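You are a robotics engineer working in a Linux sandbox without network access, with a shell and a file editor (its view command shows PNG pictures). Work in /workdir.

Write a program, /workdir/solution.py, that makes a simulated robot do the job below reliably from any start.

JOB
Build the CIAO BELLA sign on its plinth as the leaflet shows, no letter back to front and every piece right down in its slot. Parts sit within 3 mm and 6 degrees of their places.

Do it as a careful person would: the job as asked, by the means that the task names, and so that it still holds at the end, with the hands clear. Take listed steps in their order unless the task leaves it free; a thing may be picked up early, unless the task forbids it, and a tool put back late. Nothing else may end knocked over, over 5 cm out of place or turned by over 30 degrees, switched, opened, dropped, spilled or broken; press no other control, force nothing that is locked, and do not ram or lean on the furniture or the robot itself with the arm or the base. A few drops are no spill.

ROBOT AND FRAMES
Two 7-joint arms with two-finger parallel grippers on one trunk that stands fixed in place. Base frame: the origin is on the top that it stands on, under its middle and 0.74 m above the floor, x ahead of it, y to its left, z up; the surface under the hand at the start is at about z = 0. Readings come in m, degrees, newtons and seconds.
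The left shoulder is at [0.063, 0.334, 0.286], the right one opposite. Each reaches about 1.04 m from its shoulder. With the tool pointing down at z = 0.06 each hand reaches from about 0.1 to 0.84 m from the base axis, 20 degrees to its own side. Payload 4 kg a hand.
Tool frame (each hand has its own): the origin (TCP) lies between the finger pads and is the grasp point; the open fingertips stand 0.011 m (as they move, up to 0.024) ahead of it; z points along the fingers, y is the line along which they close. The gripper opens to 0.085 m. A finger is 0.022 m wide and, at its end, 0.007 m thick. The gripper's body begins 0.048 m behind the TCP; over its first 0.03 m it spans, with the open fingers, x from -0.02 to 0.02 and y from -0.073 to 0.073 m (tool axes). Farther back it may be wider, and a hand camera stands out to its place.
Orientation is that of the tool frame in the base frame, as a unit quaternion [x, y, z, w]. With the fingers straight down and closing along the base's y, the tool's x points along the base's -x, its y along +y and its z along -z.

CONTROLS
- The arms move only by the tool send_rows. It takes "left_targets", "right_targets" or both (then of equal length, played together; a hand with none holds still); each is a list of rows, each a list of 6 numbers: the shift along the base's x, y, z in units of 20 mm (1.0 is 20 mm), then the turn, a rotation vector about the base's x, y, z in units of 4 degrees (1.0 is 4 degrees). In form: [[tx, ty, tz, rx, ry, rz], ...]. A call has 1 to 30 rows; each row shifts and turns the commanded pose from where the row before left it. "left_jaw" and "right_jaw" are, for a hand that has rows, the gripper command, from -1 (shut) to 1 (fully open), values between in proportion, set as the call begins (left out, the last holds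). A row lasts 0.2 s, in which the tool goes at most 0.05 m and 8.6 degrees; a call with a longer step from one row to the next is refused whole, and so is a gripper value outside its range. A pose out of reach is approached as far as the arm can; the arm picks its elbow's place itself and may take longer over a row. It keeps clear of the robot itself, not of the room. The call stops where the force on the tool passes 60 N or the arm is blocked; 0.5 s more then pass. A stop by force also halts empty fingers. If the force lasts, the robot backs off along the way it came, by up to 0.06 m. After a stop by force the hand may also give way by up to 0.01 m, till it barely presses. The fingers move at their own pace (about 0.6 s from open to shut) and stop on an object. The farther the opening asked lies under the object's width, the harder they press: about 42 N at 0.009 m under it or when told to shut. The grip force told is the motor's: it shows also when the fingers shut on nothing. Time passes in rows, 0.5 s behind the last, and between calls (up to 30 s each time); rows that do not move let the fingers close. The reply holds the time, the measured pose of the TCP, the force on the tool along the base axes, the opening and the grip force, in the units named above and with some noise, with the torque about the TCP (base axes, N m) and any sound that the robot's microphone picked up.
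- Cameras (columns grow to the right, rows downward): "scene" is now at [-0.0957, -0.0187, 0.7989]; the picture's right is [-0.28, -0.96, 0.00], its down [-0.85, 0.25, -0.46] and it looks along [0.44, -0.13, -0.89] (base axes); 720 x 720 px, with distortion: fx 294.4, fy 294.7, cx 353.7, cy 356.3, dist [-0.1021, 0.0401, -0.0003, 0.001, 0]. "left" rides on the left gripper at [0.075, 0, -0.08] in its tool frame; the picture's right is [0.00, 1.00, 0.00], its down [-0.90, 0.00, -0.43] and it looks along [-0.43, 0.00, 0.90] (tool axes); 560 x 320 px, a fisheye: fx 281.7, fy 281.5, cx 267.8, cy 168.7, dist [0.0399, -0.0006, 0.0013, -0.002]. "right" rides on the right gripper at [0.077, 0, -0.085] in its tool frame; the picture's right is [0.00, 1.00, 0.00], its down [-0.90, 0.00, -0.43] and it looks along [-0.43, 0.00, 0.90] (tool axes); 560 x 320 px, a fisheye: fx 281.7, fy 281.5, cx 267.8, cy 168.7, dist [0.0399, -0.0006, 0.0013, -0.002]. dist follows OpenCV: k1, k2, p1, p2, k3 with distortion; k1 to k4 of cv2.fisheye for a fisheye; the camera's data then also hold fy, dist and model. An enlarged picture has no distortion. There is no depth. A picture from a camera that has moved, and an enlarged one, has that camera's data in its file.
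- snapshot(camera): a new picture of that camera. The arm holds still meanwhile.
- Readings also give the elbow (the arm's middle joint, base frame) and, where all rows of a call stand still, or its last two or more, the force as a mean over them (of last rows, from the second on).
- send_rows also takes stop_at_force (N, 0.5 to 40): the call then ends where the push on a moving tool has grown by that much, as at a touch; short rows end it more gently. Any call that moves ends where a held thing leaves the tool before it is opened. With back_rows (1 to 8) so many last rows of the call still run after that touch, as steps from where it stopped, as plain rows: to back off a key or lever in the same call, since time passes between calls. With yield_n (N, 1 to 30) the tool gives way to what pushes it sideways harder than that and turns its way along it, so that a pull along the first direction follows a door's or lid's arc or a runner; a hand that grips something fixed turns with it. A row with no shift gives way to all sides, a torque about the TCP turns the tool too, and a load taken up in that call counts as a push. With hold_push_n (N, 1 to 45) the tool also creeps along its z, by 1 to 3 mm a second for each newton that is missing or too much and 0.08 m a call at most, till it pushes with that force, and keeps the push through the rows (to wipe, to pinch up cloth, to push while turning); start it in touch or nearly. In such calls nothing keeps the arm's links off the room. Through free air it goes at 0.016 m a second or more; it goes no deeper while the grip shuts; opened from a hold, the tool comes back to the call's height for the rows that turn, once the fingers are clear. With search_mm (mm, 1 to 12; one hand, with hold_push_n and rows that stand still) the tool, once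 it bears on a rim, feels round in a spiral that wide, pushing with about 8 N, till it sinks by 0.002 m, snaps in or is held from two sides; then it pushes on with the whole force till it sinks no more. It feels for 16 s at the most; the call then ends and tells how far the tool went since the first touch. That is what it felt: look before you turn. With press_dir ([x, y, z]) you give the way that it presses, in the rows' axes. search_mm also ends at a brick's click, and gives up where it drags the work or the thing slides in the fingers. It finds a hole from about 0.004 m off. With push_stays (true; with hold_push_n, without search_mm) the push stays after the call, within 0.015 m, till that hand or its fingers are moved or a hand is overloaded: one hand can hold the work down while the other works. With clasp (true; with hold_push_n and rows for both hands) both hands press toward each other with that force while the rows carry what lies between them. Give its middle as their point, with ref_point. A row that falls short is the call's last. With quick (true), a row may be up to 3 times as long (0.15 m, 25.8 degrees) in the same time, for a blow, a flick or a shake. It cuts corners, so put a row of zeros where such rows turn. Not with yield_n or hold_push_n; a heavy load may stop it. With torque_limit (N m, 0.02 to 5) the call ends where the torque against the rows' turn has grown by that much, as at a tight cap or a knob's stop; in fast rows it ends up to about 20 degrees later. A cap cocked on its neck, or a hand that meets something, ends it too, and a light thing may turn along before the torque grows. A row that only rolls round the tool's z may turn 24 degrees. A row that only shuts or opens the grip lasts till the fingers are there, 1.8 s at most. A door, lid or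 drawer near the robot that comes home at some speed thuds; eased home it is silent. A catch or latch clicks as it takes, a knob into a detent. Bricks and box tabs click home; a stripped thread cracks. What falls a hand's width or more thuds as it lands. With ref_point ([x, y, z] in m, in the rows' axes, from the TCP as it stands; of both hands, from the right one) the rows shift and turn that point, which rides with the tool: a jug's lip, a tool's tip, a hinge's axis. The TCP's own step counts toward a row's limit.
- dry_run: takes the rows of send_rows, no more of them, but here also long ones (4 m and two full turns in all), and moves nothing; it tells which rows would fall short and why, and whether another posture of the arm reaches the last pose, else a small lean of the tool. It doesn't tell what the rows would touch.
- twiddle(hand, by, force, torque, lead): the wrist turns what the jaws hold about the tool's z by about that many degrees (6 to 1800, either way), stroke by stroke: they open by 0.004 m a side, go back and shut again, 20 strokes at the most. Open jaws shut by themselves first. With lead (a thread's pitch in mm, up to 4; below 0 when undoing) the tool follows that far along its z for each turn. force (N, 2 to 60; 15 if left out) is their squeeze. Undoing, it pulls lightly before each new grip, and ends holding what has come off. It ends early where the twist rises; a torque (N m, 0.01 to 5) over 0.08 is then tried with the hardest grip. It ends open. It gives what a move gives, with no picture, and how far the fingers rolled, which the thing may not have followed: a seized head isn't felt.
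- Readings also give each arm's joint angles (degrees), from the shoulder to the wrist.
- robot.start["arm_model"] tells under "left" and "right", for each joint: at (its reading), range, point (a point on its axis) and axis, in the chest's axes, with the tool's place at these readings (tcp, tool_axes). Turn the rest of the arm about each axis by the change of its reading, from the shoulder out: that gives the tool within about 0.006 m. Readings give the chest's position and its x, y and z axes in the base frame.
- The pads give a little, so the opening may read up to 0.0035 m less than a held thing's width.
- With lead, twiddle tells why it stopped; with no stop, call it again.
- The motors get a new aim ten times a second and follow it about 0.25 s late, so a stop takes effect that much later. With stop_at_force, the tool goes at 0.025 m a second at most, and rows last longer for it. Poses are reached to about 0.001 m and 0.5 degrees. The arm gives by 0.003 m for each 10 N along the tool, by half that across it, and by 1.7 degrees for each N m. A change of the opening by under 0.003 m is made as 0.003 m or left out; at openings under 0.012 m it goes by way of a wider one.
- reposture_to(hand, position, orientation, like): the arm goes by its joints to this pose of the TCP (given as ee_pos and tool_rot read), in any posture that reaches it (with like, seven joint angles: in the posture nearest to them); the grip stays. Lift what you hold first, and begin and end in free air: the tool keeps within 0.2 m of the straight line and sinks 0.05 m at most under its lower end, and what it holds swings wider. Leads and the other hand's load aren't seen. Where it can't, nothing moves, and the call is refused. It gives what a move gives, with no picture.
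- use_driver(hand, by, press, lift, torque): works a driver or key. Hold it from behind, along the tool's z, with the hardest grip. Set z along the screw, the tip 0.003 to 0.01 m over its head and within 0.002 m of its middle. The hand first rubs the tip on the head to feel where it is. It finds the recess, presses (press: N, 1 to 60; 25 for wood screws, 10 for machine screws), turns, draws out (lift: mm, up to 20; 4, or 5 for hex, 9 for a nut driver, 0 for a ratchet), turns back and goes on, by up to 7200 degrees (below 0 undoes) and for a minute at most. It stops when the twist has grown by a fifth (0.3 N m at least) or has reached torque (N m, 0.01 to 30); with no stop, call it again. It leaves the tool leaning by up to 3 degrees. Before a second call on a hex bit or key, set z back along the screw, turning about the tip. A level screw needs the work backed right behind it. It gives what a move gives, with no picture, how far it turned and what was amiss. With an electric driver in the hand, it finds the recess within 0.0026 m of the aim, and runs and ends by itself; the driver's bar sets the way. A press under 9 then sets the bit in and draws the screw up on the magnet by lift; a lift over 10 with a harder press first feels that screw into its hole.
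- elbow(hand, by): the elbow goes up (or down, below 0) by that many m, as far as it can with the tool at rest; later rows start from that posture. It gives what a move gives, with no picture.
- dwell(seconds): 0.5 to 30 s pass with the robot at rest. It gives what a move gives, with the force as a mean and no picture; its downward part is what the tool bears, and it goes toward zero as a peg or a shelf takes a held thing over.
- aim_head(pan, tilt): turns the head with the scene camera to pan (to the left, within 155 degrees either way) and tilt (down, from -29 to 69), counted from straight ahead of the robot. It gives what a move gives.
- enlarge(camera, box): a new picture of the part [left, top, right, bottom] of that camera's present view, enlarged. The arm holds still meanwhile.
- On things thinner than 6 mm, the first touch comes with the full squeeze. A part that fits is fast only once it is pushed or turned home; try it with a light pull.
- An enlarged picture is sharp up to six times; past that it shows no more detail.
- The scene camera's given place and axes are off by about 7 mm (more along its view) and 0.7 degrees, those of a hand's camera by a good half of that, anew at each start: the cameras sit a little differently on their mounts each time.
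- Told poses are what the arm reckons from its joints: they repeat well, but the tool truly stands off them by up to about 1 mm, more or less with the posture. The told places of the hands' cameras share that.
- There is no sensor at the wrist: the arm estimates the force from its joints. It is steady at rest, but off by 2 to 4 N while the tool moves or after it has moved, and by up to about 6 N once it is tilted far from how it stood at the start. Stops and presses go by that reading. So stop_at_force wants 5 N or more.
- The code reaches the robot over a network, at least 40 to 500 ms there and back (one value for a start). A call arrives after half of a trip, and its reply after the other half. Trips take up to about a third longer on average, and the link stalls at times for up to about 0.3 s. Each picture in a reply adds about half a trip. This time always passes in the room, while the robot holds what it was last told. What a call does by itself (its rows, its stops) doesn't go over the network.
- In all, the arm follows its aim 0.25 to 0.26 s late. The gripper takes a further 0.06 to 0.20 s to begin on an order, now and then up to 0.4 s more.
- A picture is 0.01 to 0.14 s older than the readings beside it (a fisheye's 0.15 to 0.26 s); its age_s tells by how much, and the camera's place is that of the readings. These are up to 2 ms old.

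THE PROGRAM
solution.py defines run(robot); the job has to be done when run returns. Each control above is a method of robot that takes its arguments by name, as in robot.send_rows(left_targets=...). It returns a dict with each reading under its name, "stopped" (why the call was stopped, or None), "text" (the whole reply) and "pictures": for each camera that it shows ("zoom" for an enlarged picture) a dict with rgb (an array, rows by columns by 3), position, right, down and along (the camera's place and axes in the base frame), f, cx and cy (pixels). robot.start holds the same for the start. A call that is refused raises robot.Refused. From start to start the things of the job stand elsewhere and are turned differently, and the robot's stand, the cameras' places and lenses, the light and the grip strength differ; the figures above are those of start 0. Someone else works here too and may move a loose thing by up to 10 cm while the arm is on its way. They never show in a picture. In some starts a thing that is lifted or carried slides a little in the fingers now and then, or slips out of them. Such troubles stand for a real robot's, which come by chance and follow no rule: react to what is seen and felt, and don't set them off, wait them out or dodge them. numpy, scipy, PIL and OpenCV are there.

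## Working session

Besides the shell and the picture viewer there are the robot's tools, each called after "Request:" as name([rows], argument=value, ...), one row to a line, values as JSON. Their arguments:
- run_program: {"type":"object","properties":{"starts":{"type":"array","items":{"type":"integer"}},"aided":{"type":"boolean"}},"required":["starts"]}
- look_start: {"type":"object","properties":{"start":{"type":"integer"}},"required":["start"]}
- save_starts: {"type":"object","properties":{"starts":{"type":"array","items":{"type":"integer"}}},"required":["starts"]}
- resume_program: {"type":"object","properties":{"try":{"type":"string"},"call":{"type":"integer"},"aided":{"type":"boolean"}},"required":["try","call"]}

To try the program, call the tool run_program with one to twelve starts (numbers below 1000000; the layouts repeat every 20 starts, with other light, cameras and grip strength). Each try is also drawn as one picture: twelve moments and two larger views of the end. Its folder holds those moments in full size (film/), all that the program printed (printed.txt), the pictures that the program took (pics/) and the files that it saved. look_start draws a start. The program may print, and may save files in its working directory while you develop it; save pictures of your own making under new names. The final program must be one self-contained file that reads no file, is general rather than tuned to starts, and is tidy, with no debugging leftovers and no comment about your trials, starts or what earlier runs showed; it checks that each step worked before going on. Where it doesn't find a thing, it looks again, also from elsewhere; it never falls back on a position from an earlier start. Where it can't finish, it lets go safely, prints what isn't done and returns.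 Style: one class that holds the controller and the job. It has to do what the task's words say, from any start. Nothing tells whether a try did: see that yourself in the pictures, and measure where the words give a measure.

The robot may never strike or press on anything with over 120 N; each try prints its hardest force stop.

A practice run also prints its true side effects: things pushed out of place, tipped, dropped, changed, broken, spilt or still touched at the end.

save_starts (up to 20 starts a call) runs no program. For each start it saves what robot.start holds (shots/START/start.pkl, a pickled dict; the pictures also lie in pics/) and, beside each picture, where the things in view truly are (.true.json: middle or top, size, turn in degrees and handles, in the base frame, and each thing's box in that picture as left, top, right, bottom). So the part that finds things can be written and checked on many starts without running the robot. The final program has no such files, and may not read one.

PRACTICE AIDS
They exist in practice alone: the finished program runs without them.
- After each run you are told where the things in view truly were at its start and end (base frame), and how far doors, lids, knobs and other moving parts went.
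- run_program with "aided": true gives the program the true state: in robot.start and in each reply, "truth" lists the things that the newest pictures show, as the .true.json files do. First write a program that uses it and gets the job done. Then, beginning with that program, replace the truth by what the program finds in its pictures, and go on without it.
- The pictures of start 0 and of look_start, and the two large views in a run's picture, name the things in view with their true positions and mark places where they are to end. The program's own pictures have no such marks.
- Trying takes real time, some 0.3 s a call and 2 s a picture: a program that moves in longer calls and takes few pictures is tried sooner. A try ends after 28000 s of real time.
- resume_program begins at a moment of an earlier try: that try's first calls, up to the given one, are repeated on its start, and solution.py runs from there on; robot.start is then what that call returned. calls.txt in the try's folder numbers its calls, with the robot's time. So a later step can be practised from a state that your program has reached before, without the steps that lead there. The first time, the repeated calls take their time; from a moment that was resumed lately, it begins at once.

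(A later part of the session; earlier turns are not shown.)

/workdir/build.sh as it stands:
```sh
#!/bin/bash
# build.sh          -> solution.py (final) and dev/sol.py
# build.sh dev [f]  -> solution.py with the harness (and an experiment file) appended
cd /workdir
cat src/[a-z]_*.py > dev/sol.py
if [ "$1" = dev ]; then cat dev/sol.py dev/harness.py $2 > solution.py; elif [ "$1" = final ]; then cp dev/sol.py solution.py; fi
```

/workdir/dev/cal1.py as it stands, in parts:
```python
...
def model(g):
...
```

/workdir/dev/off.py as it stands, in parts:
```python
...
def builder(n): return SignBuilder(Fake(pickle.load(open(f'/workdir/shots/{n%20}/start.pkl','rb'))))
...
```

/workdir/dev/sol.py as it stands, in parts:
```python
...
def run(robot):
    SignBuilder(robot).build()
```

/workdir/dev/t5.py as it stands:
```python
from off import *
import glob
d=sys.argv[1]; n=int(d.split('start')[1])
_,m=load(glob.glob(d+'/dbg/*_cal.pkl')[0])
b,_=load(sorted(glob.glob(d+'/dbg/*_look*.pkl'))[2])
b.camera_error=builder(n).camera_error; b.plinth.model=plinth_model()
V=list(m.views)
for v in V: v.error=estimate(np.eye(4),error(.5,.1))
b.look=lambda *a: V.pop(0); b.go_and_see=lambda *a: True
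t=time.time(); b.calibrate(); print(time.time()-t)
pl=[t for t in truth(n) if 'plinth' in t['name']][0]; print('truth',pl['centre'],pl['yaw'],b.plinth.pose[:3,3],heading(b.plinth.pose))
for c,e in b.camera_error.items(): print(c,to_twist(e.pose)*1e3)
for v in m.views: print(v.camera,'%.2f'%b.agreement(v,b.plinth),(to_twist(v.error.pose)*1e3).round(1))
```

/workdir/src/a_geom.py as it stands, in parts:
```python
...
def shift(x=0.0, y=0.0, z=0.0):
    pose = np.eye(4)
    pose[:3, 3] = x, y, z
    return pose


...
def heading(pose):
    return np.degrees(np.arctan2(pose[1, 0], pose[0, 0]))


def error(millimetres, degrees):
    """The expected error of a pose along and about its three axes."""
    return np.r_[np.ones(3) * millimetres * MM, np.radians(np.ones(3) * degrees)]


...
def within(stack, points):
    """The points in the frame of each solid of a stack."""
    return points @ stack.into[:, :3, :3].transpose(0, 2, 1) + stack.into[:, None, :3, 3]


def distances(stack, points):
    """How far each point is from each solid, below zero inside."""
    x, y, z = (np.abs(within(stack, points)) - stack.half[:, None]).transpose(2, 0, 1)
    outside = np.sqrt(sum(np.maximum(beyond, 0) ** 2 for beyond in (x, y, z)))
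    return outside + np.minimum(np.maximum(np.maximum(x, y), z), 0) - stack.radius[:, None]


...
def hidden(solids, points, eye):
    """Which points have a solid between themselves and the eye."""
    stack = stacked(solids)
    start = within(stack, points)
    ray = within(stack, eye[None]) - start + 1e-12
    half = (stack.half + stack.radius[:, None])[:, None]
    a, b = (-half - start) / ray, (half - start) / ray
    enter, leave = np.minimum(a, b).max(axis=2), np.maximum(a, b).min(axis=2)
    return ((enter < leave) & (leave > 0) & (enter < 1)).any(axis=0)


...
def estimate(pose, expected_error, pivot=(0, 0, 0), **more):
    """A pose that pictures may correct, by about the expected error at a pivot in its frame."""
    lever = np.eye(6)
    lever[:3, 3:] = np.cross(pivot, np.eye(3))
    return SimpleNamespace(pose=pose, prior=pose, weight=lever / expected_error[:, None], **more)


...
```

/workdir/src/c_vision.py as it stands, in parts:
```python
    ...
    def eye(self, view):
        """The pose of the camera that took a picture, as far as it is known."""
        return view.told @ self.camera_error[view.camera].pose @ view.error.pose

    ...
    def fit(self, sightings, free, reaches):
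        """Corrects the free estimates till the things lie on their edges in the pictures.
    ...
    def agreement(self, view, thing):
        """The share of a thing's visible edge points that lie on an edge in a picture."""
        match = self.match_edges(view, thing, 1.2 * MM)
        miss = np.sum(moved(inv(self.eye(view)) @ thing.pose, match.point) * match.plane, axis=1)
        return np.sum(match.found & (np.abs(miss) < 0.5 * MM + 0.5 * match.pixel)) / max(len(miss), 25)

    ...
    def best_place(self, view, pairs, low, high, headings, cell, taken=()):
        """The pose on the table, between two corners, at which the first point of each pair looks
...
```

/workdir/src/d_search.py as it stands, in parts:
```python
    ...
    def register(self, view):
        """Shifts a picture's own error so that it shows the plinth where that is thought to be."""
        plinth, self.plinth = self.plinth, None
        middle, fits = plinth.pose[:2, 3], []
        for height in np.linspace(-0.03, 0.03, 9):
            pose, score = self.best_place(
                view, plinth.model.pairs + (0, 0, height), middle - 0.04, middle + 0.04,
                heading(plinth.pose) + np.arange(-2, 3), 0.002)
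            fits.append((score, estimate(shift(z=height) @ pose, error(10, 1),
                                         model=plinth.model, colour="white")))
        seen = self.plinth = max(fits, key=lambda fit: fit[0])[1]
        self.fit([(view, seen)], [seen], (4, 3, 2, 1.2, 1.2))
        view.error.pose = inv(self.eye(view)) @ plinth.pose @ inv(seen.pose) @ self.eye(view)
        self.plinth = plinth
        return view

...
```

```bash
cd /workdir && cat >> dev/t5.py <<'E'
v=m.views[3]; v.error=estimate(np.eye(4),error(.5,.1)); b.camera_error=builder(n).camera_error
plinth=b.plinth; middle=plinth.pose[:2,3]
import cProfile
def f():
  for height in np.linspace(-0.03, 0.03, 9):
    b.plinth=None
    pose, score = b.best_place(v, plinth.model.pairs + (0, 0, height), middle - 0.04, middle + 0.04, heading(plinth.pose) + np.arange(-2, 3), 0.002)
    seen=b.plinth=estimate(shift(z=height) @ pose, error(10, 1),model=plinth.model, colour="white")
    b.fit([(v, seen)], [seen], (4, 3, 2, 1.2, 1.2))
    print('%.3f %.2f'%(height,score),pose[:2,3],heading(pose),'%.2f'%b.agreement(v,seen),seen.pose[:3,3])
cProfile.run('f()','/tmp/p'); import pstats; pstats.Stats('/tmp/p').sort_stats('cumtime').print_stats(12)
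E
python dev/t5.py runs/009_start0 | cut -c1-150
```

```text
15.174680948257446
truth [0.308, -0.16, 0.046] -90.0 [ 0.309 -0.16  -0.   ] -89.81601981495608
left [ -5.877  -1.721 -14.597  -1.495  -9.655  -5.28 ]
right [-2.915  1.528 -5.796 -5.549 -1.745  4.392]
scene [ 6.553  2.417 12.428 -3.772  6.299  6.32 ]
scene 1.00 [ 0.   0.   0.  -0.1  0.1  0.1]
left 0.82 [-0.2 -0.2  0.  -0.1 -0.3  0.1]
left 0.94 [ 0.1  0.1 -0.1  0.  -0.2 -0.3]
left 0.30 [  7.2 -11.1 -11.  -23.1 -12.5   4. ]
right 0.82 [-0.   0.1  0.  -0.4  0.4 -0.1]
right 0.98 [ 0.1 -0.  -0.  -0.1 -0.3 -0.1]
right 0.81 [-0.2 -0.1 -0.   0.2 -0.3  0.4]
-0.030 0.50 [ 0.337 -0.184] -90.81601981495608 0.96 [ 0.323 -0.164 -0.008]
-0.022 0.69 [ 0.331 -0.172] -89.81601981495608 0.96 [ 0.323 -0.164 -0.008]
-0.015 0.93 [ 0.327 -0.168] -89.81601981495608 0.96 [ 0.323 -0.164 -0.008]
-0.007 0.94 [ 0.321 -0.164] -89.81601981495608 0.96 [ 0.323 -0.164 -0.008]
0.000 0.70 [ 0.317 -0.156] -89.81601981495608 0.70 [ 0.316 -0.156 -0.002]
0.007 0.44 [ 0.311 -0.146] -88.81601981495608 0.64 [ 0.315 -0.154 -0.001]
0.015 0.24 [ 0.315 -0.194] -87.81601981495608 0.20 [ 0.311 -0.188  0.023]
0.022 0.22 [ 0.291 -0.17 ] -89.81601981495608 0.20 [ 0.291 -0.169  0.025]
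0.030 0.22 [ 0.283 -0.198] -91.81601981495608 0.21 [ 0.279 -0.195  0.037]
Fri Dec 25 09:32:59 2026    /tmp/p

         116855 function calls (116810 primitive calls) in 2.797 seconds

   Ordered by: cumulative time
   List reduced from 253 to 12 due to restriction <12>

   ncalls  tottime  percall  cumtime  percall filename:lineno(function)
        1    0.000    0.000    2.797    2.797 {built-in method builtins.exec}
        1    0.000    0.000    2.796    2.796 <string>:1(<module>)
        1    0.001    0.001    2.796    2.796 /workdir/dev/t5.py:17(f)
        9    0.046    0.005    1.913    0.213 /workdir/dev/sol.py:867(best_place)
       81    0.067    0.001    1.610    0.020 /workdir/dev/sol.py:751(in_sight)
       27    0.007    0.000    1.602    0.059 /workdir/dev/sol.py:859(from_above)
      162    0.543    0.003    1.483    0.009 /workdir/dev/sol.py:176(hidden)
     2169    0.942    0.000    0.942    0.000 {method 'reduce' of 'numpy.ufunc' objects}
        9    0.043    0.005    0.766    0.085 /workdir/dev/sol.py:821(fit)
       54    0.059    0.001    0.639    0.012 /workdir/dev/sol.py:778(match_edges)
      225    0.002    0.000    0.558    0.002 {method 'min' of 'numpy.ndarray' objects}
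```

```bash
cd /workdir && python - <<'E'
def sub(f,a,b):
    s=open(f).read(); assert s.count(a)==1,(f,a,s.count(a)); open(f,'w').write(s.replace(a,b))
sub('src/a_geom.py','''    """The points in the frame of each solid of a stack."""
    return points @ stack.into[:, :3, :3].transpose(0, 2, 1) + stack.into[:, None, :3, 3]
''','''    """The points in the frame of each solid of a stack, as solids by axes by points."""
    return stack.into[:, :3, :3] @ points.T + stack.into[:, :3, 3:]
''')
sub('src/a_geom.py','''    x, y, z = (np.abs(within(stack, points)) - stack.half[:, None]).transpose(2, 0, 1)
    outside = np.sqrt(sum(np.maximum(beyond, 0) ** 2 for beyond in (x, y, z)))
    return outside + np.minimum(np.maximum(np.maximum(x, y), z), 0) - stack.radius[:, None]
''','''    beyond = np.abs(within(stack, points)) - stack.half[..., None]
    outside = np.sqrt(np.sum(np.maximum(beyond, 0) ** 2, axis=1))
    return outside + np.minimum(beyond.max(axis=1), 0) - stack.radius[:, None]
''')
sub('src/a_geom.py','''    half = (stack.half + stack.radius[:, None])[:, None]
    a, b = (-half - start) / ray, (half - start) / ray
    enter, leave = np.minimum(a, b).max(axis=2), np.maximum(a, b).min(axis=2)
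''','''    half = (stack.half + stack.radius[:, None])[..., None]
    a, b = (-half - start) / ray, (half - start) / ray
    enter, leave = np.minimum(a, b).max(axis=1), np.maximum(a, b).min(axis=1)
''')
sub('src/d_search.py','''        middle, fits = plinth.pose[:2, 3], []
        for height in np.linspace(-0.03, 0.03, 9):
            pose, score = self.best_place(
                view, plinth.model.pairs + (0, 0, height), middle - 0.04, middle + 0.04,
                heading(plinth.pose) + np.arange(-2, 3), 0.002)
            fits.append((score, estimate(shift(z=height) @ pose, error(10, 1),
                                         model=plinth.model, colour="white")))
        seen = self.plinth = max(fits, key=lambda fit: fit[0])[1]
        self.fit([(view, seen)], [seen], (4, 3, 2, 1.2, 1.2))
        view.error.pose''','''        middle, guesses = plinth.pose[:2, 3], []
        for height in np.linspace(-0.024, 0.024, 7):
            pose, _ = self.best_place(
                view, plinth.model.pairs + (0, 0, height), middle - 0.04, middle + 0.04,
                heading(plinth.pose) + np.arange(-2, 3), 0.002)
            guesses.append(estimate(shift(z=height) @ pose, error(10, 1), model=plinth.model,
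                                    colour="white"))
            self.fit([(view, guesses[-1])], guesses[-1:], (4, 3, 2, 1.2, 1.2))
        seen = max(guesses, key=lambda guess: self.agreement(view, guess))
        view.error.pose''')
E
./build.sh; sed -i '/^v=m.views\[3\]/,$d' dev/t5.py; python dev/t5.py runs/009_start0; python dev/t5.py runs/009_start6
```

```text
11.64229941368103
truth [0.308, -0.16, 0.046] -90.0 [ 0.309 -0.16  -0.   ] -89.82558164567715
left [ -5.586  -1.747 -14.383  -1.587 -10.082  -5.329]
right [-2.733  1.449 -5.77  -5.653 -1.929  4.466]
scene [ 6.323  2.576 12.461 -3.624  6.347  6.469]
scene 1.00 [ 0.   0.   0.  -0.1  0.1  0.1]
left 0.82 [-0.2 -0.1 -0.1 -0.2 -0.2  0.1]
left 0.94 [ 0.1  0.1 -0.2  0.1 -0.1 -0.2]
left 0.96 [ 0.  -0.   0.3  0.  -0.1 -0.2]
right 0.82 [ 0.   0.2  0.1 -0.6  0.4 -0.1]
right 0.98 [ 0.1 -0.  -0.  -0.1 -0.2 -0.1]
right 0.81 [-0.2 -0.1 -0.1  0.4 -0.3  0.4]
10.625543117523193
truth [0.258, -0.21, 0.046] -90.0 [ 0.258 -0.21   0.   ] -89.78134309742883
left [ 3.325  1.031 10.188 -0.249  0.27   3.887]
right [-2.154 -4.314  4.309  3.699  1.732 -1.55 ]
scene [-2.256  1.701 10.846  0.964  1.348 -8.353]
scene 0.99 [-0.   0.   0.   0.   0.  -0.2]
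left 1.00 [-0.2  0.  -0.2  0.3 -0.7 -1.9]
left 0.99 [ 0.6  0.2  0.5 -0.4  3.4  1.4]
left 0.93 [-0.3 -0.2 -0.3  0.1 -2.7  0.7]
right 0.82 [ 0.1 -0.5  0.   1.6 -0.9  1.6]
right 0.96 [ 0.1  0.1 -0.1 -0.5 -0.6  0.8]
right 0.82 [-0.1  0.3  0.  -1.   1.5 -2.5]
```

```bash
cd /workdir && ./build.sh dev
```

```text
(no output)
```

Request:
run_program(starts=[9,2], aided=true)

```text
start 9: the program ran to its end; ended at 1110 s after 583 calls; force stops 0; side effects: none; picture: runs/010_start9/film.png
truly, at the start (base frame, m): pink b letter middle [0.315, -0.385, 0.046], turned -86.0 degrees; pink e letter middle [0.304, 0.219, 0.046], turned 88.0 degrees; pink l letter middle [0.385, -0.312, 0.046], turned -86.0 degrees; pink l letter middle [0.382, 0.284, 0.046], turned 88.0 degrees; pink a letter middle [0.394, -0.447, 0.046], turned -86.0 degrees; wooden lemon middle [0.517, -0.519, 0.036], turned -147.0 degrees; blue c letter middle [0.379, 0.216, 0.046], turned 88.0 degrees; blue i letter middle [0.31, -0.317, 0.046], turned -86.0 degrees; blue a letter middle [0.309, 0.355, 0.046], turned -92.0 degrees; blue o letter middle [0.307, 0.287, 0.046], turned -92.0 degrees; wooden lemon middle [0.114, 0.142, 0.036], turned -32.0 degrees; leaflet middle [0.574, -0.027, 0.133], turned -97.0 degrees; slotted letter holder middle [0.352, -0.382, 0.011], turned -86.0 degrees; stepped sign plinth middle [0.308, -0.06, 0.046], turned -90.0 degrees; slotted letter holder middle [0.344, 0.285, 0.011], turned -92.0 degrees
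truly, at the end (base frame, m): pink b letter middle [0.275, 0.056, 0.05], turned -90.0 degrees; pink e letter middle [0.275, -0.002, 0.05], turned -90.0 degrees; pink l letter middle [0.275, -0.06, 0.05], turned -90.0 degrees; pink l letter middle [0.275, -0.118, 0.05], turned -90.0 degrees; pink a letter middle [0.275, -0.176, 0.05], turned -90.0 degrees; wooden lemon middle [0.337, 0.085, 0.112], turned -90.0 degrees; blue c letter middle [0.29, 0.414, 0.009], turned -76.0 degrees; blue i letter middle [0.337, -0.031, 0.116], turned -90.0 degrees; blue a letter middle [0.337, -0.09, 0.116], turned -90.0 degrees; blue o letter middle [0.337, -0.147, 0.116], turned -89.0 degrees; wooden lemon middle [0.337, -0.205, 0.112], turned -90.0 degrees; slotted letter holder middle [0.352, -0.382, 0.011], turned -86.0 degrees
in slot (-0.4 0.2 0.3 h179.9 l0.2) plinth moved [0.2 0.3 0.2] agree [0.98 0.78]
[551 1052s] reposture right True [ 6. -4. 68. 99.  3. 82. 26.] -> [-65.   0.   0.  98.   0.  82.  29.]
[552 1052s] survey (486.0 -16.0 0.0 h-96.0 l0.0) 0.76 (342.0 284.0 0.0 h-92.0 l0.0) 0.86 (350.0 -384.0 0.0 h-88.0 l0.0) 0.73
[552 1052s] travel failed right [84. 34.  0. 97.  0. 49. 64.] [-45.  -1.  20.  99.   0.  82.  28.] (191.8 -611.8 353.3 h-36.3 l179.7)
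[552 1052s] APPROACH False yellow lemon (113.9 142.2 15.5 h148.1 l0.1) d0.12 s1.00 right tilt 0 w16 cost 0.8 ('high', 5) [-45.  -1.  20.  99.   0.  82.  28.]
[555 1066s] APPROACH True yellow lemon (113.9 142.2 15.5 h148.1 l0.1) d0.12 s1.00 right tilt -0 w16 cost 0.8 ('high', 5) [  72.   36.  -17.   96.   13.   50. -127.]
[556 1066s]   loose yellow lemon (113.9 141.1 16.7 h147.9 l0.1) d0.19 s1.00 moved [-0.6  0.9  1.2]
[558 1071s]   follow {'stop_at_force': 10} off [-0.4 -0.6 -0.5] F [2.0, 0.5, 0.6] w 0.0363 0.0 3.1s
[559 1071s]   loose yellow lemon (113.6 141.4 15.9 h147.9 l0.1) d0.32 s1.00 moved [ 0.4 -0.1 -0.7]
[561 1074s]   follow {} off [-0.3 -0.  -0.1] F [0.8, 0.1, -0.2] w 0.0161 25.7 1.6s
[566 1081s]   held d0.39 slid [-0.9  0.  -1.2] [-0.   0.9  0.1] in slot (-1.3 0.9 94.8 h-180.0 l0.7) plinth moved [ 2.4 -0.3  0.4] agree [0.81 1.  ]
[569 1084s]   held d0.24 slid [ 1.6 -0.1 -1.1] [-0.2 -0.  -0.1] in slot (0.8 0.7 45.5 h-180.0 l0.3) plinth moved [-1.9 -0.5 -0.7] agree [0.95 1.  ]
[573 1089s]   settle [-0.4  0.2 -0.5] [-0.3 -0.9 -0.5]
[574 1089s] stop: stopped in row 3 (right hand): the force on the tool changed by as much as was asked; the commanded pose now l
[574 1090s]   follow {'stop_at_force': 6} off [ 0.5  0.7 16.4] F [1.8, -2.5, -1.0] w 0.0161 26.0 1.5s
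[575 1090s] stop: stopped in row 3 (right hand): it sank and bears again, or is held from two sides; the commanded pose is now t
[575 1098s]   follow {'hold_push_n': 12, 'search_mm': 3} off [ -0.4   1.3 -14.3] F [3.1, -1.6, -0.3] w 0.0161 25.8 7.5s
[577 1098s]   held d0.38 slid [-0.  -0.2  0.1] [-0.2  0.3 -0. ] in slot (-0.5 0.1 0.4 h179.5 l1.1) plinth moved [-0.4  0.2 -0.5] agree [1.   0.57]
[582 1109s] reposture right True [  -7.   -3.   57.  100.    2.   82. -102.] -> [ -65.    0.    0.   98.    0.   82. -100.]
[583 1109s] survey (308.0 -61.0 0.0 h-92.0 l0.0) 0.52 (486.0 -16.0 0.0 h-96.0 l0.0) 0.76 (342.0 284.0 0.0 h-92.0 l0.0) 0.85 (350.0 -384.0 0.0 h-88.0 l0.0) 0.73
Not done: the blue C is not in slot 2 of the high step.
[583 1109s] real 1984 s, cpu 235 s

start 2: the program ran to its end; ended at 1609 s after 845 calls; force stops 0; side effects: sign lemon on the floor; picture: runs/010_start2/film.png
truly, at the start (base frame, m): pink b letter middle [0.347, -0.437, 0.046], turned -75.0 degrees; pink e letter middle [0.284, 0.256, 0.046], turned 70.0 degrees; pink l letter middle [0.403, -0.352, 0.046], turned -75.0 degrees; pink l letter middle [0.378, 0.294, 0.046], turned 70.0 degrees; pink a letter middle [0.437, -0.483, 0.046], turned -75.0 degrees; wooden lemon middle [0.186, -0.192, 0.036], turned 100.0 degrees; blue c letter middle [0.355, 0.23, 0.046], turned 70.0 degrees; blue i letter middle [0.33, -0.371, 0.046], turned -75.0 degrees; blue a letter middle [0.331, 0.384, 0.046], turned -110.0 degrees; blue o letter middle [0.308, 0.32, 0.046], turned -110.0 degrees; wooden lemon middle [0.217, 0.329, 0.036], turned -26.0 degrees; slotted letter holder middle [0.383, -0.427, 0.011], turned -75.0 degrees; stepped sign plinth middle [0.308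, -0.06, 0.046], turned -90.0 degrees; leaflet middle [0.605, 0.04, 0.133], turned -78.0 degrees; slotted letter holder middle [0.343, 0.307, 0.011], turned -110.0 degrees
truly, at the end (base frame, m): pink b letter middle [0.275, 0.056, 0.05], turned -90.0 degrees; pink e letter middle [0.275, -0.002, 0.05], turned -90.0 degrees; pink l letter middle [0.275, -0.06, 0.05], turned -90.0 degrees; pink l letter middle [0.275, -0.118, 0.05], turned -90.0 degrees; pink a letter middle [0.275, -0.176, 0.05], turned -90.0 degrees; wooden lemon middle [0.715, 0.998, -0.731], turned 22.0 degrees; blue c letter middle [0.337, 0.027, 0.116], turned -90.0 degrees; blue i letter middle [0.337, -0.031, 0.116], turned -90.0 degrees; blue a letter middle [0.337, -0.089, 0.116], turned -90.0 degrees; blue o letter middle [0.337, -0.147, 0.116], turned -90.0 degrees; wooden lemon middle [0.122, -0.109, 0.009], turned 89.0 degrees; slotted letter holder middle [0.383, -0.427, 0.011], turned -75.0 degrees
18.1 l0.2) d0.62 s0.98
[782 1478s]   forget yellow lemon? (337.7 -383.0 32.9 h-87.5 l91.5) d0.64 s0.53
Setback: no yellow lemon is in sight.
[791 1498s] reposture right True [ -30.   -1.   35.   99.    1.   82. -101.] -> [ -65.    0.    0.   98.    0.   82. -100.]
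[792 1498s] survey (514.0 24.0 0.0 h-78.0 l0.0) 0.80 (338.0 304.0 0.0 h-112.0 l0.0) 0.88 (378.0 -428.0 0.0 h-76.0 l0.0) 0.88
[793 1498s]   rec scene 793 [ 0.116 -0.108  0.03 ] yellow lemon h92 d0.73 | yellow lemon h-4 d0.75 | yellow lemon h47 d0.75
[793 1498s]   rec scene 793 [ 0.116 -0.108  0.03 ] yellow lemon h-90 d0.18 | yellow lemon h89 d0.58 | yellow lemon h151 d0.76
[793 1498s]   + yellow lemon (141.9 -111.2 7.9 h-90.3 l91.9) d0.18 s1.00
[801 1518s] reposture left True [-47. -31. -53. 130. -25.  81.   6.] -> [ 42. -11.   0. 131.  -7.  67. -39.]
[802 1518s]   forget yellow lemon (141.9 -111.2 7.9 h-90.3 l91.9) d0.18 s1.00
[803 1518s]   rec left 803 [ 0.134 -0.067  0.03 ] 
[803 1518s]   rec left 803 [ 0.134 -0.067  0.03 ] 
[803 1518s]   + yellow lemon? (-17.8 -37.0 19.1 h88.4 l0.0) d0.74 s0.99
[806 1527s] reposture left True [-13.  -2.  52.  99.   1.  82. -39.] -> [-65.   0.   0.  98.   0.  82. -38.]
[809 1535s] reposture right True [ 37.   8. -30. 114.  -5.  63. -65.] -> [ 64.   6.   0. 115. -10.  63. -59.]
[813 1545s] reposture right True [  0.  -6.  54. 125.  13.  65.  47.] -> [-57.  -2.   0. 124.   9.  64.  52.]
[823 1566s] reposture left True [-12.   5. -41. 118.  11.  50. 145.] -> [ 26.   3.   0. 119.   6.  50. 151.]
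[827 1575s] reposture left True [-22.  -1.  43.  99.   1.  82. 100.] -> [-65.   0.   0.  98.   0.  82. 100.]
[830 1584s] reposture right True [ 14.  21. -44. 102.  26.  60. 112.] -> [ 48.  15.   0. 103.   9.  55. 128.]
Setback: no yellow lemon is in sight.
[843 1606s] reposture right True [ -29.   -1.   35.   99.    1.   82. -100.] -> [ -65.    0.    0.   98.    0.   82. -100.]
[844 1606s] survey (514.0 24.0 0.0 h-78.0 l0.0) 0.80 (338.0 304.0 0.0 h-112.0 l0.0) 0.88 (378.0 -428.0 0.0 h-76.0 l0.0) 0.88
[845 1606s]   rec scene 845 [ 0.118 -0.108  0.03 ] yellow lemon h92 d0.73 | yellow lemon h-5 d0.73 | yellow lemon h46 d0.75
[845 1606s]   rec scene 845 [ 0.118 -0.108  0.03 ] yellow lemon h-90 d0.17 | yellow lemon h89 d0.59 | yellow lemon h150 d0.77
[845 1606s]   + yellow lemon (142.1 -111.1 7.8 h-90.4 l91.8) d0.17 s1.00
Not done: the yellow lemon is not in slot 1 of the high step.
Not done: the yellow lemon is not in slot 6 of the high step.
[845 1606s] real 2827 s, cpu 302 s
```

View /workdir/runs/010_start9/film.png

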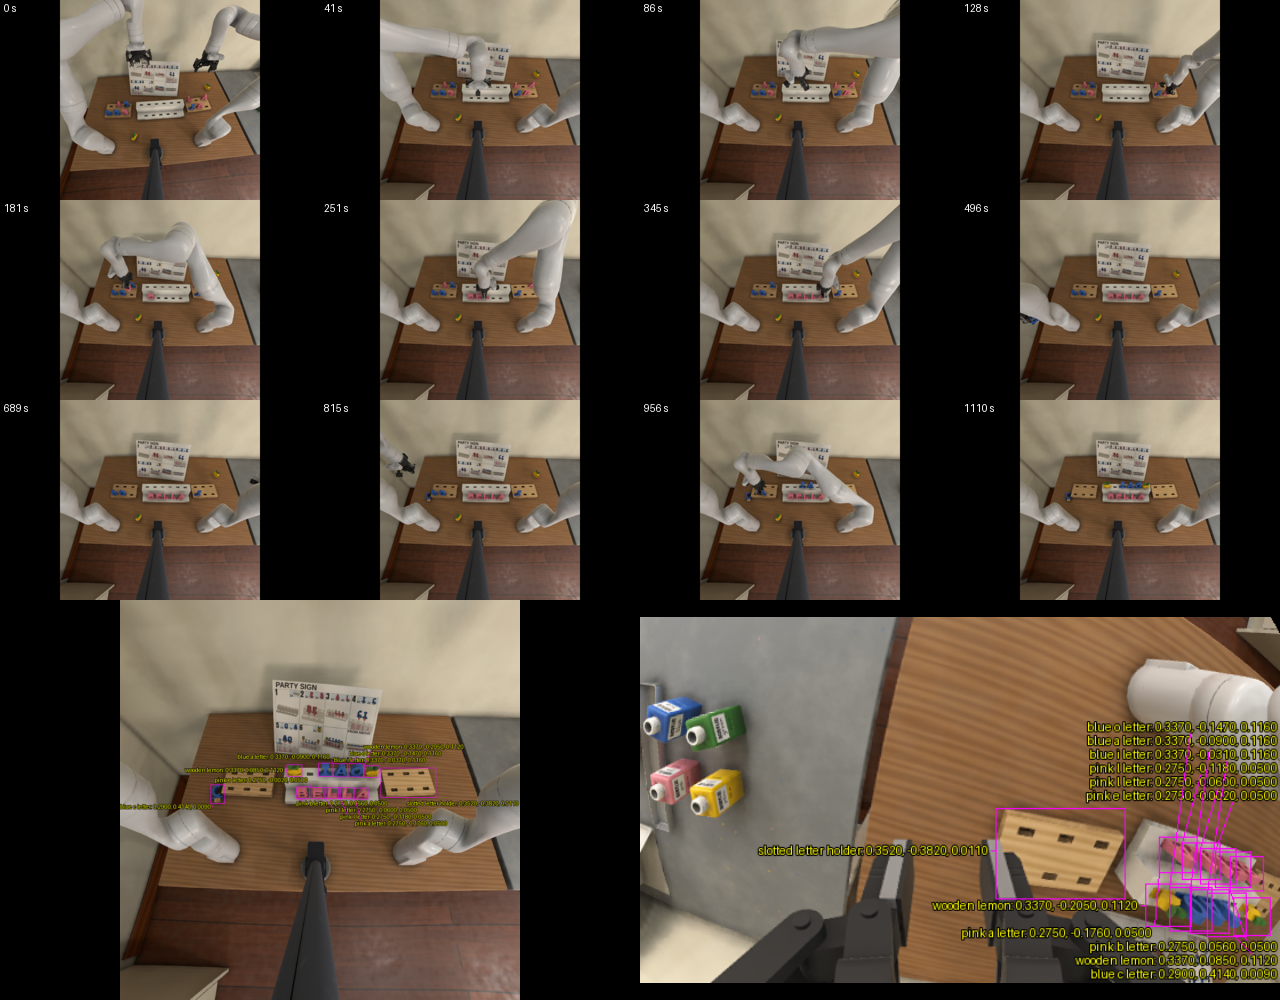

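```bash
cd /workdir; grep -v "reposture\|  rec \|survey\|stop:" runs/010_start9/printed.txt | cut -c1-200 | head -150
```

```text
[11 21s] table namespace(far=np.float64(0.7599999999999997), left=np.float64(0.6100000000000017), right=np.float64(-0.6899999999999995)) plinth (305.3 -59.4 -3.6 h-90.6 l0.1)
[37 84s] calibrated (307.4 -59.7 -0.0 h-90.0 l0.1) left [4.217 3.135 3.546 2.175 0.265 3.601] right [-0.29   2.17   0.313 -6.794  1.457  1.88 ] scene [ 3.352  0.303 -7.775  3.951 -4.08  -9.299]
[37 84s]     s 0.98 [ 0.   0.  -0.   0.1 -0.1 -0.2] l 0.83 [-0.  -0.3 -0.1  1.   0.6 -1.1] l 0.95 [-0.1  0.1 -0.2 -0.2 -1.3  0.4] l 0.91 [ 0.2  0.3  0.4 -0.7  0.7  0.8] r 0.84 [ 0.2  0.2  0.3 -0.4  0.
[42 96s]   + pink A (395.8 -449.3 18.7 h93.6 l0.3) d0.05 s1.00
[43 96s]   + pink L (382.5 284.3 19.2 h88.6 l0.3) d0.08 s1.00
[44 96s]   + pink L (384.6 -311.8 20.6 h-87.1 l0.3) d0.12 s1.00
[45 96s]   + pink B (315.3 -385.5 19.7 h-86.1 l0.3) d0.04 s1.00
[46 96s]   + pink E (305.8 219.2 19.0 h88.9 l0.1) d0.11 s1.00
[46 96s]   + blue C (379.8 216.1 20.0 h87.6 l0.2) d0.11 s1.00
[47 96s]   + blue A (311.5 356.7 17.2 h88.3 l0.4) d0.07 s1.00
[47 96s]   + blue O (307.2 287.0 20.6 h88.1 l0.3) d0.09 s1.00
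[48 96s]   + blue I (312.4 -318.6 16.7 h94.4 l0.2) d0.10 s1.00
[49 96s]   + yellow lemon (516.8 -519.7 15.3 h33.3 l0.0) d0.16 s1.00
[50 96s]   + yellow lemon (113.9 142.2 15.5 h148.1 l0.1) d0.12 s1.00
[54 120s] APPROACH True pink B (315.3 -385.5 19.7 h-86.1 l0.3) d0.04 s1.00 right tilt 0 w16 cost 1.4 ('low', 0) [-20.  10. -11. 133.   4.  37. 100.]
[55 120s]   loose pink B (315.3 -384.8 20.7 h-85.8 l0.2) d0.06 s1.00 moved [-0.7  0.   1. ]
[57 125s]   follow {'stop_at_force': 10} off [-0.1  0.8 -0.2] F [0.1, -1.7, 0.2] w 0.0363 0.0 3.1s
[58 125s]   loose pink B (315.4 -384.5 21.6 h-85.8 l0.3) d0.02 s1.00 moved [-0.3  0.1  0.9]
[60 128s]   follow {} off [-0.1  0.2  0. ] F [1.2, -3.5, -1.1] w 0.0161 26.0 1.7s
[66 137s]   held d0.08 slid [0.2 0.5 0.4] [ 0.   0.  -0.1] in slot (-0.0 0.0 96.4 h0.1 l0.1) plinth moved [0.5 0.3 0.1] agree [0.98 1.  ]
[69 139s]   held d0.08 slid [0.2 0.2 0.9] [-0.1 -0.3 -0. ] in slot (-0.1 -0.3 46.3 h0.1 l0.3) plinth moved [0.1 0.3 0.1] agree [0.98 1.  ]
[70 142s]   settle [ 0.  -0.   0.1] [ 0.  -0.   0.1]
[71 144s]   follow {'stop_at_force': 6} off [ 0.1 -0.   2.8] F [-0.4, -3.2, 3.3] w 0.0161 25.5 2.1s
[72 145s]   follow {'hold_push_n': 10} off [ 0.   0.2 -0.2] F [-1.5, -5.1, 11.5] w 0.0161 26.6 1.3s
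[74 145s]   held d0.05 slid [-0.2 -0.2 -1.1] [ 0.  -0.1  0. ] in slot (-0.1 0.1 -0.0 h-0.4 l0.2) plinth moved [-0.1 -0.2 -0.4] agree [1.   0.92]
[84 171s] APPROACH True pink E (305.8 219.2 19.0 h88.9 l0.1) d0.11 s1.00 right tilt -0 w16 cost 1.1 ('low', 1) [65. 47. -1. 66.  1. 67. 22.]
[85 171s]   loose pink E (304.4 218.1 21.0 h88.0 l0.1) d0.04 s1.00 moved [-1.2  1.4  2. ]
[87 176s]   follow {'stop_at_force': 10} off [ 0.1  0.3 -0.2] F [2.0, -2.8, -0.2] w 0.0363 0.1 3.1s
[88 176s]   loose pink E (304.5 218.4 21.4 h87.9 l0.1) d0.08 s1.00 moved [ 0.3 -0.1  0.4]
[90 179s]   follow {} off [-0.5  0.1  0.6] F [1.0, -3.3, -0.6] w 0.0161 25.7 1.7s
[96 191s]   held d0.09 slid [0.1 0.3 0.9] [ 0.2  0.4 -0. ] in slot (-0.4 0.1 96.7 h-0.1 l0.5) plinth moved [ 0.5 -0.2  0.5] agree [0.97 0.96]
[99 194s]   held d0.08 slid [-0.7 -0.3 -0.3] [-0.1 -0.  -0. ] in slot (0.6 0.3 45.7 h0.2 l0.4) plinth moved [-0.5 -0.1 -0.1] agree [1.   0.93]
[103 199s]   settle [ 0.1  0.5 -0.3] [-0.8 -0.4 -0.2]
[104 201s]   follow {'stop_at_force': 6} off [ 0.3 -0.   2.6] F [0.4, -1.1, 1.7] w 0.0161 25.7 2.2s
[105 202s]   follow {'hold_push_n': 10} off [ 0.   0.  -0.1] F [-0.5, -2.8, 10.4] w 0.0161 26.0 1.2s
[107 202s]   held d0.07 slid [-0.6  0.3 -1.6] [ 0.  -0.2 -0. ] in slot (0.1 0.1 -0.1 h-0.3 l0.1) plinth moved [-0.5 -0.1 -1.1] agree [0.94 0.86]
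[116 224s] APPROACH True pink L (384.6 -311.8 20.6 h-87.1 l0.3) d0.12 s1.00 right tilt -0 w16 cost 0.7 ('low', 2) [ -10.   18.  -19.  122.    9.   41. -102.]
[117 224s]   loose pink L (384.7 -311.5 21.3 h-86.2 l0.3) d0.02 s1.00 moved [-0.3  0.1  0.7]
[119 229s]   follow {'stop_at_force': 10} off [ 0.3 -0.4  0.6] F [1.0, -2.8, 2.1] w 0.0363 0.0 3.0s
[120 229s]   loose pink L (384.7 -311.6 21.7 h-86.0 l0.4) d0.03 s1.00 moved [0.1 0.  0.4]
[122 232s]   follow {} off [ 0.2 -0.2  0.1] F [1.1, -2.5, 1.7] w 0.0161 25.8 1.7s
[128 240s]   held d0.02 slid [-2.7 -0.  -3.2] [-0.   3.7 -0.1] in slot (-3.4 0.2 92.0 h0.0 l3.4) plinth moved [ 0.7 -0.   0.9] agree [0.99 0.89]
[131 242s]   held d0.04 slid [ 0.2 -0.   0.8] [-0.   0.6  0. ] in slot (-0.3 0.1 46.4 h-0.2 l0.9) plinth moved [0.1 0.1 0.2] agree [1.   0.83]
[135 248s]   settle [-0.6 -0.7 -0.3] [-0.4 -0.6 -0.2]
[136 250s]   follow {'stop_at_force': 6} off [ 0.3 -0.3  3.1] F [-1.1, -0.7, 2.5] w 0.0161 25.8 2.1s
[137 251s]   follow {'hold_push_n': 10} off [0.1 0.1 0. ] F [-1.9, -2.1, 9.5] w 0.0161 25.7 1.3s
[139 251s]   held d0.04 slid [-0.9 -0.1 -0.4] [-0.1 -0.1  0. ] in slot (-0.1 0.1 1.0 h-0.0 l0.3) plinth moved [-0.7 -0.1 -0.5] agree [1.   0.71]
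[148 272s] APPROACH True pink L (382.5 284.3 19.2 h88.6 l0.3) d0.08 s1.00 left tilt -0 w16 cost 0.8 ('low', 3) [ 19.  17.  10. 123.  -4.  40. -94.]
[149 272s]   loose pink L (379.9 283.6 21.4 h88.5 l0.4) d0.04 s0.87 moved [-0.8  2.6  2.2]
[151 277s]   follow {'stop_at_force': 10} off [-0.3  0.4 -0. ] F [-0.1, -0.5, 1.9] w 0.0363 0.0 3.2s
[152 277s]   loose pink L (380.6 283.7 21.5 h87.7 l0.4) d0.03 s0.71 moved [ 0.2 -0.7  0.2]
[154 280s]   follow {} off [0.3 0.2 0.1] F [-1.5, -0.6, 1.1] w 0.0161 25.5 1.6s
[160 292s]   held d0.05 slid [-0.7  0.2  0.1] [-0.1  0.4  0. ] in slot (0.2 0.1 96.1 h-0.1 l0.3) plinth moved [-0.9  0.3  0.1] agree [1.   0.89]
[163 294s]   held d0.05 slid [-0.1  0.2  1.3] [-0.1  0.7  0. ] in slot (-0.8 -0.6 46.4 h-0.1 l1.1) plinth moved [0.1 0.1 0.6] agree [0.89 0.76]
[164 297s]   settle [ 0.1  0.1 -0.2] [ 0.1  0.1 -0.2]
[165 299s]   follow {'stop_at_force': 6} off [-0.  -0.   3.1] F [-0.4, -0.2, 1.6] w 0.0161 26.0 2.2s
[166 300s]   follow {'hold_push_n': 10} off [ 0.1 -0.3 -0.2] F [-1.3, 2.4, 11.3] w 0.0161 26.2 1.3s
[168 300s]   held d0.10 slid [-0.2  0.2 -1.6] [-0.  -0.4 -0.1] in slot (0.2 0.1 -0.2 h0.0 l0.4) plinth moved [-0.2  0.2 -0.5] agree [0.91 0.64]
[177 322s] APPROACH True pink A (395.8 -449.3 18.7 h93.6 l0.3) d0.05 s1.00 right tilt -0 w16 cost 1.2 ('low', 4) [-22.  20.  -3. 118.   2.  42. -69.]
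[178 322s]   loose pink A (394.1 -446.8 20.8 h93.1 l0.3) d0.06 s1.00 moved [2.6 1.5 2.1]
[180 327s]   follow {'stop_at_force': 10} off [-0.1 -0.2 -0.1] F [-0.9, -0.6, 0.2] w 0.0361 0.2 3.2s
[181 327s]   loose pink A (394.6 -446.8 20.8 h93.0 l0.3) d0.06 s1.00 moved [-0.  -0.4  0. ]
[183 331s]   follow {} off [-0.1 -0.3  0.1] F [-0.1, -2.2, 2.1] w 0.0161 26.3 1.7s
[188 336s]   held d0.12 slid [-0.7  0.   2.1] [ 0.1 -1.1  0.2] in slot (-1.9 0.3 98.4 h-179.8 l1.1) plinth moved [ 1.8 -0.3  0.1] agree [0.94 0.8 ]
[191 339s]   held d0.10 slid [ 0.8 -0.3  0.6] [ 0.  -0.3  0.1] in slot (-0.4 0.5 46.3 h-179.7 l0.2) plinth moved [-0.3  0.1  0.2] agree [0.95 0.77]
[195 345s]   settle [-0.2  0.2 -0.1] [-0.6 -0.2 -0. ]
[196 347s]   follow {'stop_at_force': 6} off [ 0.1 -0.   3.7] F [1.7, -1.6, 1.6] w 0.0161 25.3 2.0s
[197 348s]   follow {'hold_push_n': 10} off [ 0.  -0.4 -0.4] F [0.9, -3.6, 9.5] w 0.0161 25.6 1.3s
[199 348s]   held d0.11 slid [0.7 0.4 0.2] [ 0.1 -0.9 -0. ] in slot (-0.1 -0.4 1.5 h-179.9 l0.8) plinth moved [-0.1 -0.3 -0.1] agree [1.   0.68]
[208 366s] APPROACH True blue C (379.8 216.1 20.0 h87.6 l0.2) d0.11 s1.00 left tilt -0 w16 cost 0.7 ('high', 1) [  10.   19.  -13.  120.    7.   42. -116.]
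[209 366s]   loose blue C (377.5 214.8 20.1 h88.0 l0.2) d0.12 s1.00 moved [-1.4  2.2  0. ]
[211 371s]   follow {'stop_at_force': 10} off [-0.1 -0.3 -0.1] F [0.1, -0.8, 1.8] w 0.0361 0.0 3.0s
[212 371s]   loose blue C (377.6 214.9 21.1 h87.8 l0.3) d0.20 s1.00 moved [ 0.1 -0.1  1. ]
[214 374s]   follow {} off [-0.1 -0.3  0.1] F [-0.3, -0.1, 1.2] w 0.0161 25.7 1.7s
[220 386s]   held d0.34 slid [ -9.4  -0.7 -10.9] [-0.6 12.4 -0. ] in slot (-8.5 -0.5 84.2 h-0.0 l12.4) plinth moved [-1.  -0.1  0.6] agree [0.73 1.  ]
[223 388s]   held d0.32 slid [-0.5 -0.1 -0.1] [-0.3  0.1  0.1] in slot (0.7 -0.7 45.9 h0.1 l0.6) plinth moved [-0.9 -0.1 -0.1] agree [1.   0.98]
[224 391s]   settle [-0.   0.2  0. ] [-0.   0.2  0. ]
[225 392s]   follow {'stop_at_force': 6} off [ 0.2 -0.3 18.1] F [0.1, -1.3, 2.2] w 0.0161 25.1 1.3s
[226 410s]   follow {'hold_push_n': 12, 'search_mm': 3} off [-1.1  1.6 -4.1] F [-0.4, -0.5, 8.5] w 0.0161 25.7 17.3s
[228 410s]   held d0.34 slid [0.9 0.5 2.4] [ 0.5 -2.6  0. ] in slot (-0.8 -0.1 15.0 h-1.2 l3.1) plinth moved [ 0.7  0.2 -0.5] agree [0.98 0.75]
[231 412s]   held d0.36 slid [ 0.1  0.2 -0.7] [ 0.2 -0.2  0. ] in slot (-1.7 -1.7 57.2 h-0.2 l2.7) plinth moved [-0.1 -0.1 -0.3] agree [0.77 0.94]
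[234 415s]   held d0.34 slid [-0.7 -0.2  1.4] [ 0.1  0.9 -0. ] in slot (-0.6 -0.6 44.0 h0.7 l0.9) plinth moved [-0.1 -0.2  0.5] agree [1.   0.98]
[237 417s]   held d0.32 slid [0.3 0.6 0.1] [ 0.1 -0.1  0.1] in slot (-0.2 -1.0 44.2 h0.4 l0.1) plinth moved [ 0.3  0.4 -0.2] agree [0.98 0.98]
[241 423s]   settle [-0.4 -0.2 -1.6] [ 0.  -0.8 -1.2]
[242 424s]   follow {'stop_at_force': 6} off [ 0.3 -0.3 19.9] F [-1.1, -1.1, 2.1] w 0.0161 25.9 1.2s
[243 441s]   follow {'hold_push_n': 12, 'search_mm': 3} off [-1.   1.8 -4.1] F [-0.6, 0.3, 10.2] w 0.0161 25.5 17.2s
[245 441s]   held d0.29 slid [1.1 0.4 2.6] [ 0.3 -2.7  0.1] in slot (0.7 -0.6 15.7 h1.3 l3.1) plinth moved [-0.2  0.3 -0.3] agree [1.   0.78]
[248 444s]   held d0.30 slid [-1.  -0.1  0. ] [0.1 0.6 0. ] in slot (-0.6 -3.0 57.3 h0.3 l1.9) plinth moved [-0.  -0.3  0.2] agree [1.   0.99]
[251 446s]   held d0.30 slid [ 0.1 -0.3  0.7] [0.  0.4 0. ] in slot (-1.2 0.1 46.0 h-0.2 l0.5) plinth moved [ 0.2 -0.1  0.2] agree [1.   0.98]
[255 452s]   settle [-0.4  0.7 -0.3] [-0.3 -0.2 -0.3]
[256 453s]   follow {'stop_at_force': 6} off [ 0.7  0.5 18.5] F [-1.0, -0.7, -0.3] w 0.0161 25.9 1.4s
[257 470s]   follow {'hold_push_n': 12, 'search_mm': 3} off [-1.1  1.8 -3.7] F [0.7, -1.3, 9.1] w 0.0161 25.8 17.3s
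[259 470s]   held d0.34 slid [0.  0.3 3.6] [-0.  -1.6  0.1] in slot (-1.5 -0.3 16.4 h1.0 l2.2) plinth moved [-0.2  0.2 -0.1] agree [0.98 0.75]
Setback: the blue C does not go into its slot.
[260 473s]   forget blue C (336.4 29.5 108.7 h-89.1 l2.2) d0.34 s0.93
[268 483s]   + blue A? (-16.0 563.6 8.8 h-149.9 l88.8) d0.67 s0.98
[272 496s]   forget blue A? (-16.0 563.6 8.8 h-149.9 l88.8) d0.67 s0.98
[277 499s]   + blue A? (-50.8 460.6 12.2 h126.5 l93.1) d0.69 s0.98
[278 499s]   + blue A? (42.7 473.2 14.2 h74.1 l95.4) d0.57 s1.00
[278 499s]   + blue O? (51.0 465.3 22.9 h32.6 l0.0) d0.45 s0.50
[279 499s]   + blue I? (-64.9 507.9 8.1 h0.0 l87.9) d0.52 s0.58
[283 518s]   forget blue A? (42.7 473.2 14.2 h74.1 l95.4) d0.57 s1.00
[283 518s]   forget blue O? (51.0 465.3 22.9 h32.6 l0.0) d0.45 s0.50
[284 518s]   + blue A? (-45.8 193.6 9.3 h-168.5 l89.4) d0.62 s0.94
[285 518s]   + blue O? (87.1 216.1 21.7 h29.8 l0.0) d0.58 s1.00
[285 518s]   + blue A? (33.8 217.2 22.2 h35.9 l0.0) d0.57 s0.63
[292 542s]   forget blue A? (-45.8 193.6 9.3 h-168.5 l89.4) d0.62 s0.94
[292 542s]   forget blue O? (87.1 216.1 21.7 h29.8 l0.0) d0.58 s1.00
[292 542s]   forget blue A? (33.8 217.2 22.2 h35.9 l0.0) d0.57 s0.63
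[302 558s]   + blue A? (506.7 443.9 24.3 h47.4 l0.1) d0.67 s1.00
[303 558s]   + blue A? (427.0 454.8 26.0 h28.0 l0.0) d0.59 s1.00
[303 558s]   + blue C? (510.5 467.7 22.3 h1.2 l0.0) d0.42 s0.80
[307 578s]   forget blue A? (506.7 443.9 24.3 h47.4 l0.1) d0.67 s1.00
[307 578s]   forget blue A? (427.0 454.8 26.0 h28.0 l0.0) d0.59 s1.00
[307 578s]   forget blue C? (510.5 467.7 22.3 h1.2 l0.0) d0.42 s0.80
[308 578s]   + blue O? (486.9 199.5 25.3 h115.4 l0.1) d0.65 s0.99
[309 578s]   + blue A? (474.9 209.0 11.5 h-75.2 l92.2) d0.52 s0.99
[310 578s]   + blue A? (569.9 243.2 9.8 h14.6 l90.9) d0.41 s0.46
[317 605s]   forget blue O? (486.9 199.5 25.3 h115.4 l0.1) d0.65 s0.99
[317 605s]   forget blue A? (474.9 209.0 11.5 h-75.2 l92.2) d0.52 s0.99
Setback: no blue C is in sight.
[330 628s]   forget blue A? (-50.8 460.6 12.2 h126.5 l93.1) d0.69 s0.98
[330 628s]   forget blue I? (-64.9 507.9 8.1 h0.0 l87.9) d0.52 s0.58
[330 628s]   forget blue A? (569.9 243.2 9.8 h14.6 l90.9) d0.41 s0.46
[336 635s]   + blue A? (-49.1 461.0 10.7 h124.8 l91.3) d0.67 s0.96
[337 635s]   + blue O? (89.2 466.2 24.1 h24.7 l0.1) d0.56 s1.00
[337 635s]   + blue O? (46.7 465.7 23.1 h32.1 l0.0) d0.50 s0.41
[338 635s]   + blue A? (7.9 489.0 22.4 h5.9 l0.0) d0.48 s0.30
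[342 654s]   forget blue O? (89.2 466.2 24.1 h24.7 l0.1) d0.56 s1.00
[342 654s]   forget blue O? (46.7 465.7 23.1 h32.1 l0.0) d0.50 s0.41
[342 654s]   forget blue A? (7.9 489.0 22.4 h5.9 l0.0) d0.48 s0.30
[343 654s]   + blue O? (41.7 215.1 23.5 h32.8 l0.0) d0.65 s1.00
[344 654s]   + blue A? (46.3 222.2 6.7 h74.9 l87.7) d0.54 s0.88
[345 654s]   + blue A? (-60.0 234.2 9.0 h100.5 l90.5) d0.50 s0.72
[352 680s]   forget blue O? (41.7 215.1 23.5 h32.8 l0.0) d0.65 s1.00
[352 680s]   forget blue A? (46.3 222.2 6.7 h74.9 l87.7) d0.54 s0.88
[352 680s]   forget blue A? (-60.0 234.2 9.0 h100.5 l90.5) d0.50 s0.72
[362 695s]   + blue O? (511.2 444.3 22.0 h86.0 l0.0) d0.66 s0.99
[363 695s]   + blue O? (438.7 454.6 23.2 h25.6 l0.0) d0.59 s1.00
[367 713s]   forget blue O? (511.2 444.3 22.0 h86.0 l0.0) d0.66 s0.99
[367 713s]   forget blue O? (438.7 454.6 23.2 h25.6 l0.0) d0.59 s1.00
[368 713s]   + blue A? (527.3 190.6 6.2 h-113.4 l84.9) d0.62 s0.91
[369 713s]   + blue A? (426.3 203.5 23.5 h28.0 l0.1) d0.54 s0.83
[375 734s]   forget blue A? (527.3 190.6 6.2 h-113.4 l84.9) d0.62 s0.91
[375 734s]   forget blue A? (426.3 203.5 23.5 h28.0 l0.1) d0.54 s0.83
Setback: no blue C is in sight.
[388 757s]   forget blue A? (-49.1 461.0 10.7 h124.8 l91.3) d0.67 s0.96
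[394 764s]   + blue O? (46.5 464.6 22.6 h32.0 l0.0) d0.65 s1.00
[395 764s]   + blue A? (86.9 465.4 22.3 h32.9 l0.0) d0.57 s0.67
[396 764s]   + blue A? (-63.7 481.2 6.7 h102.4 l84.5) d0.48 s0.86
```

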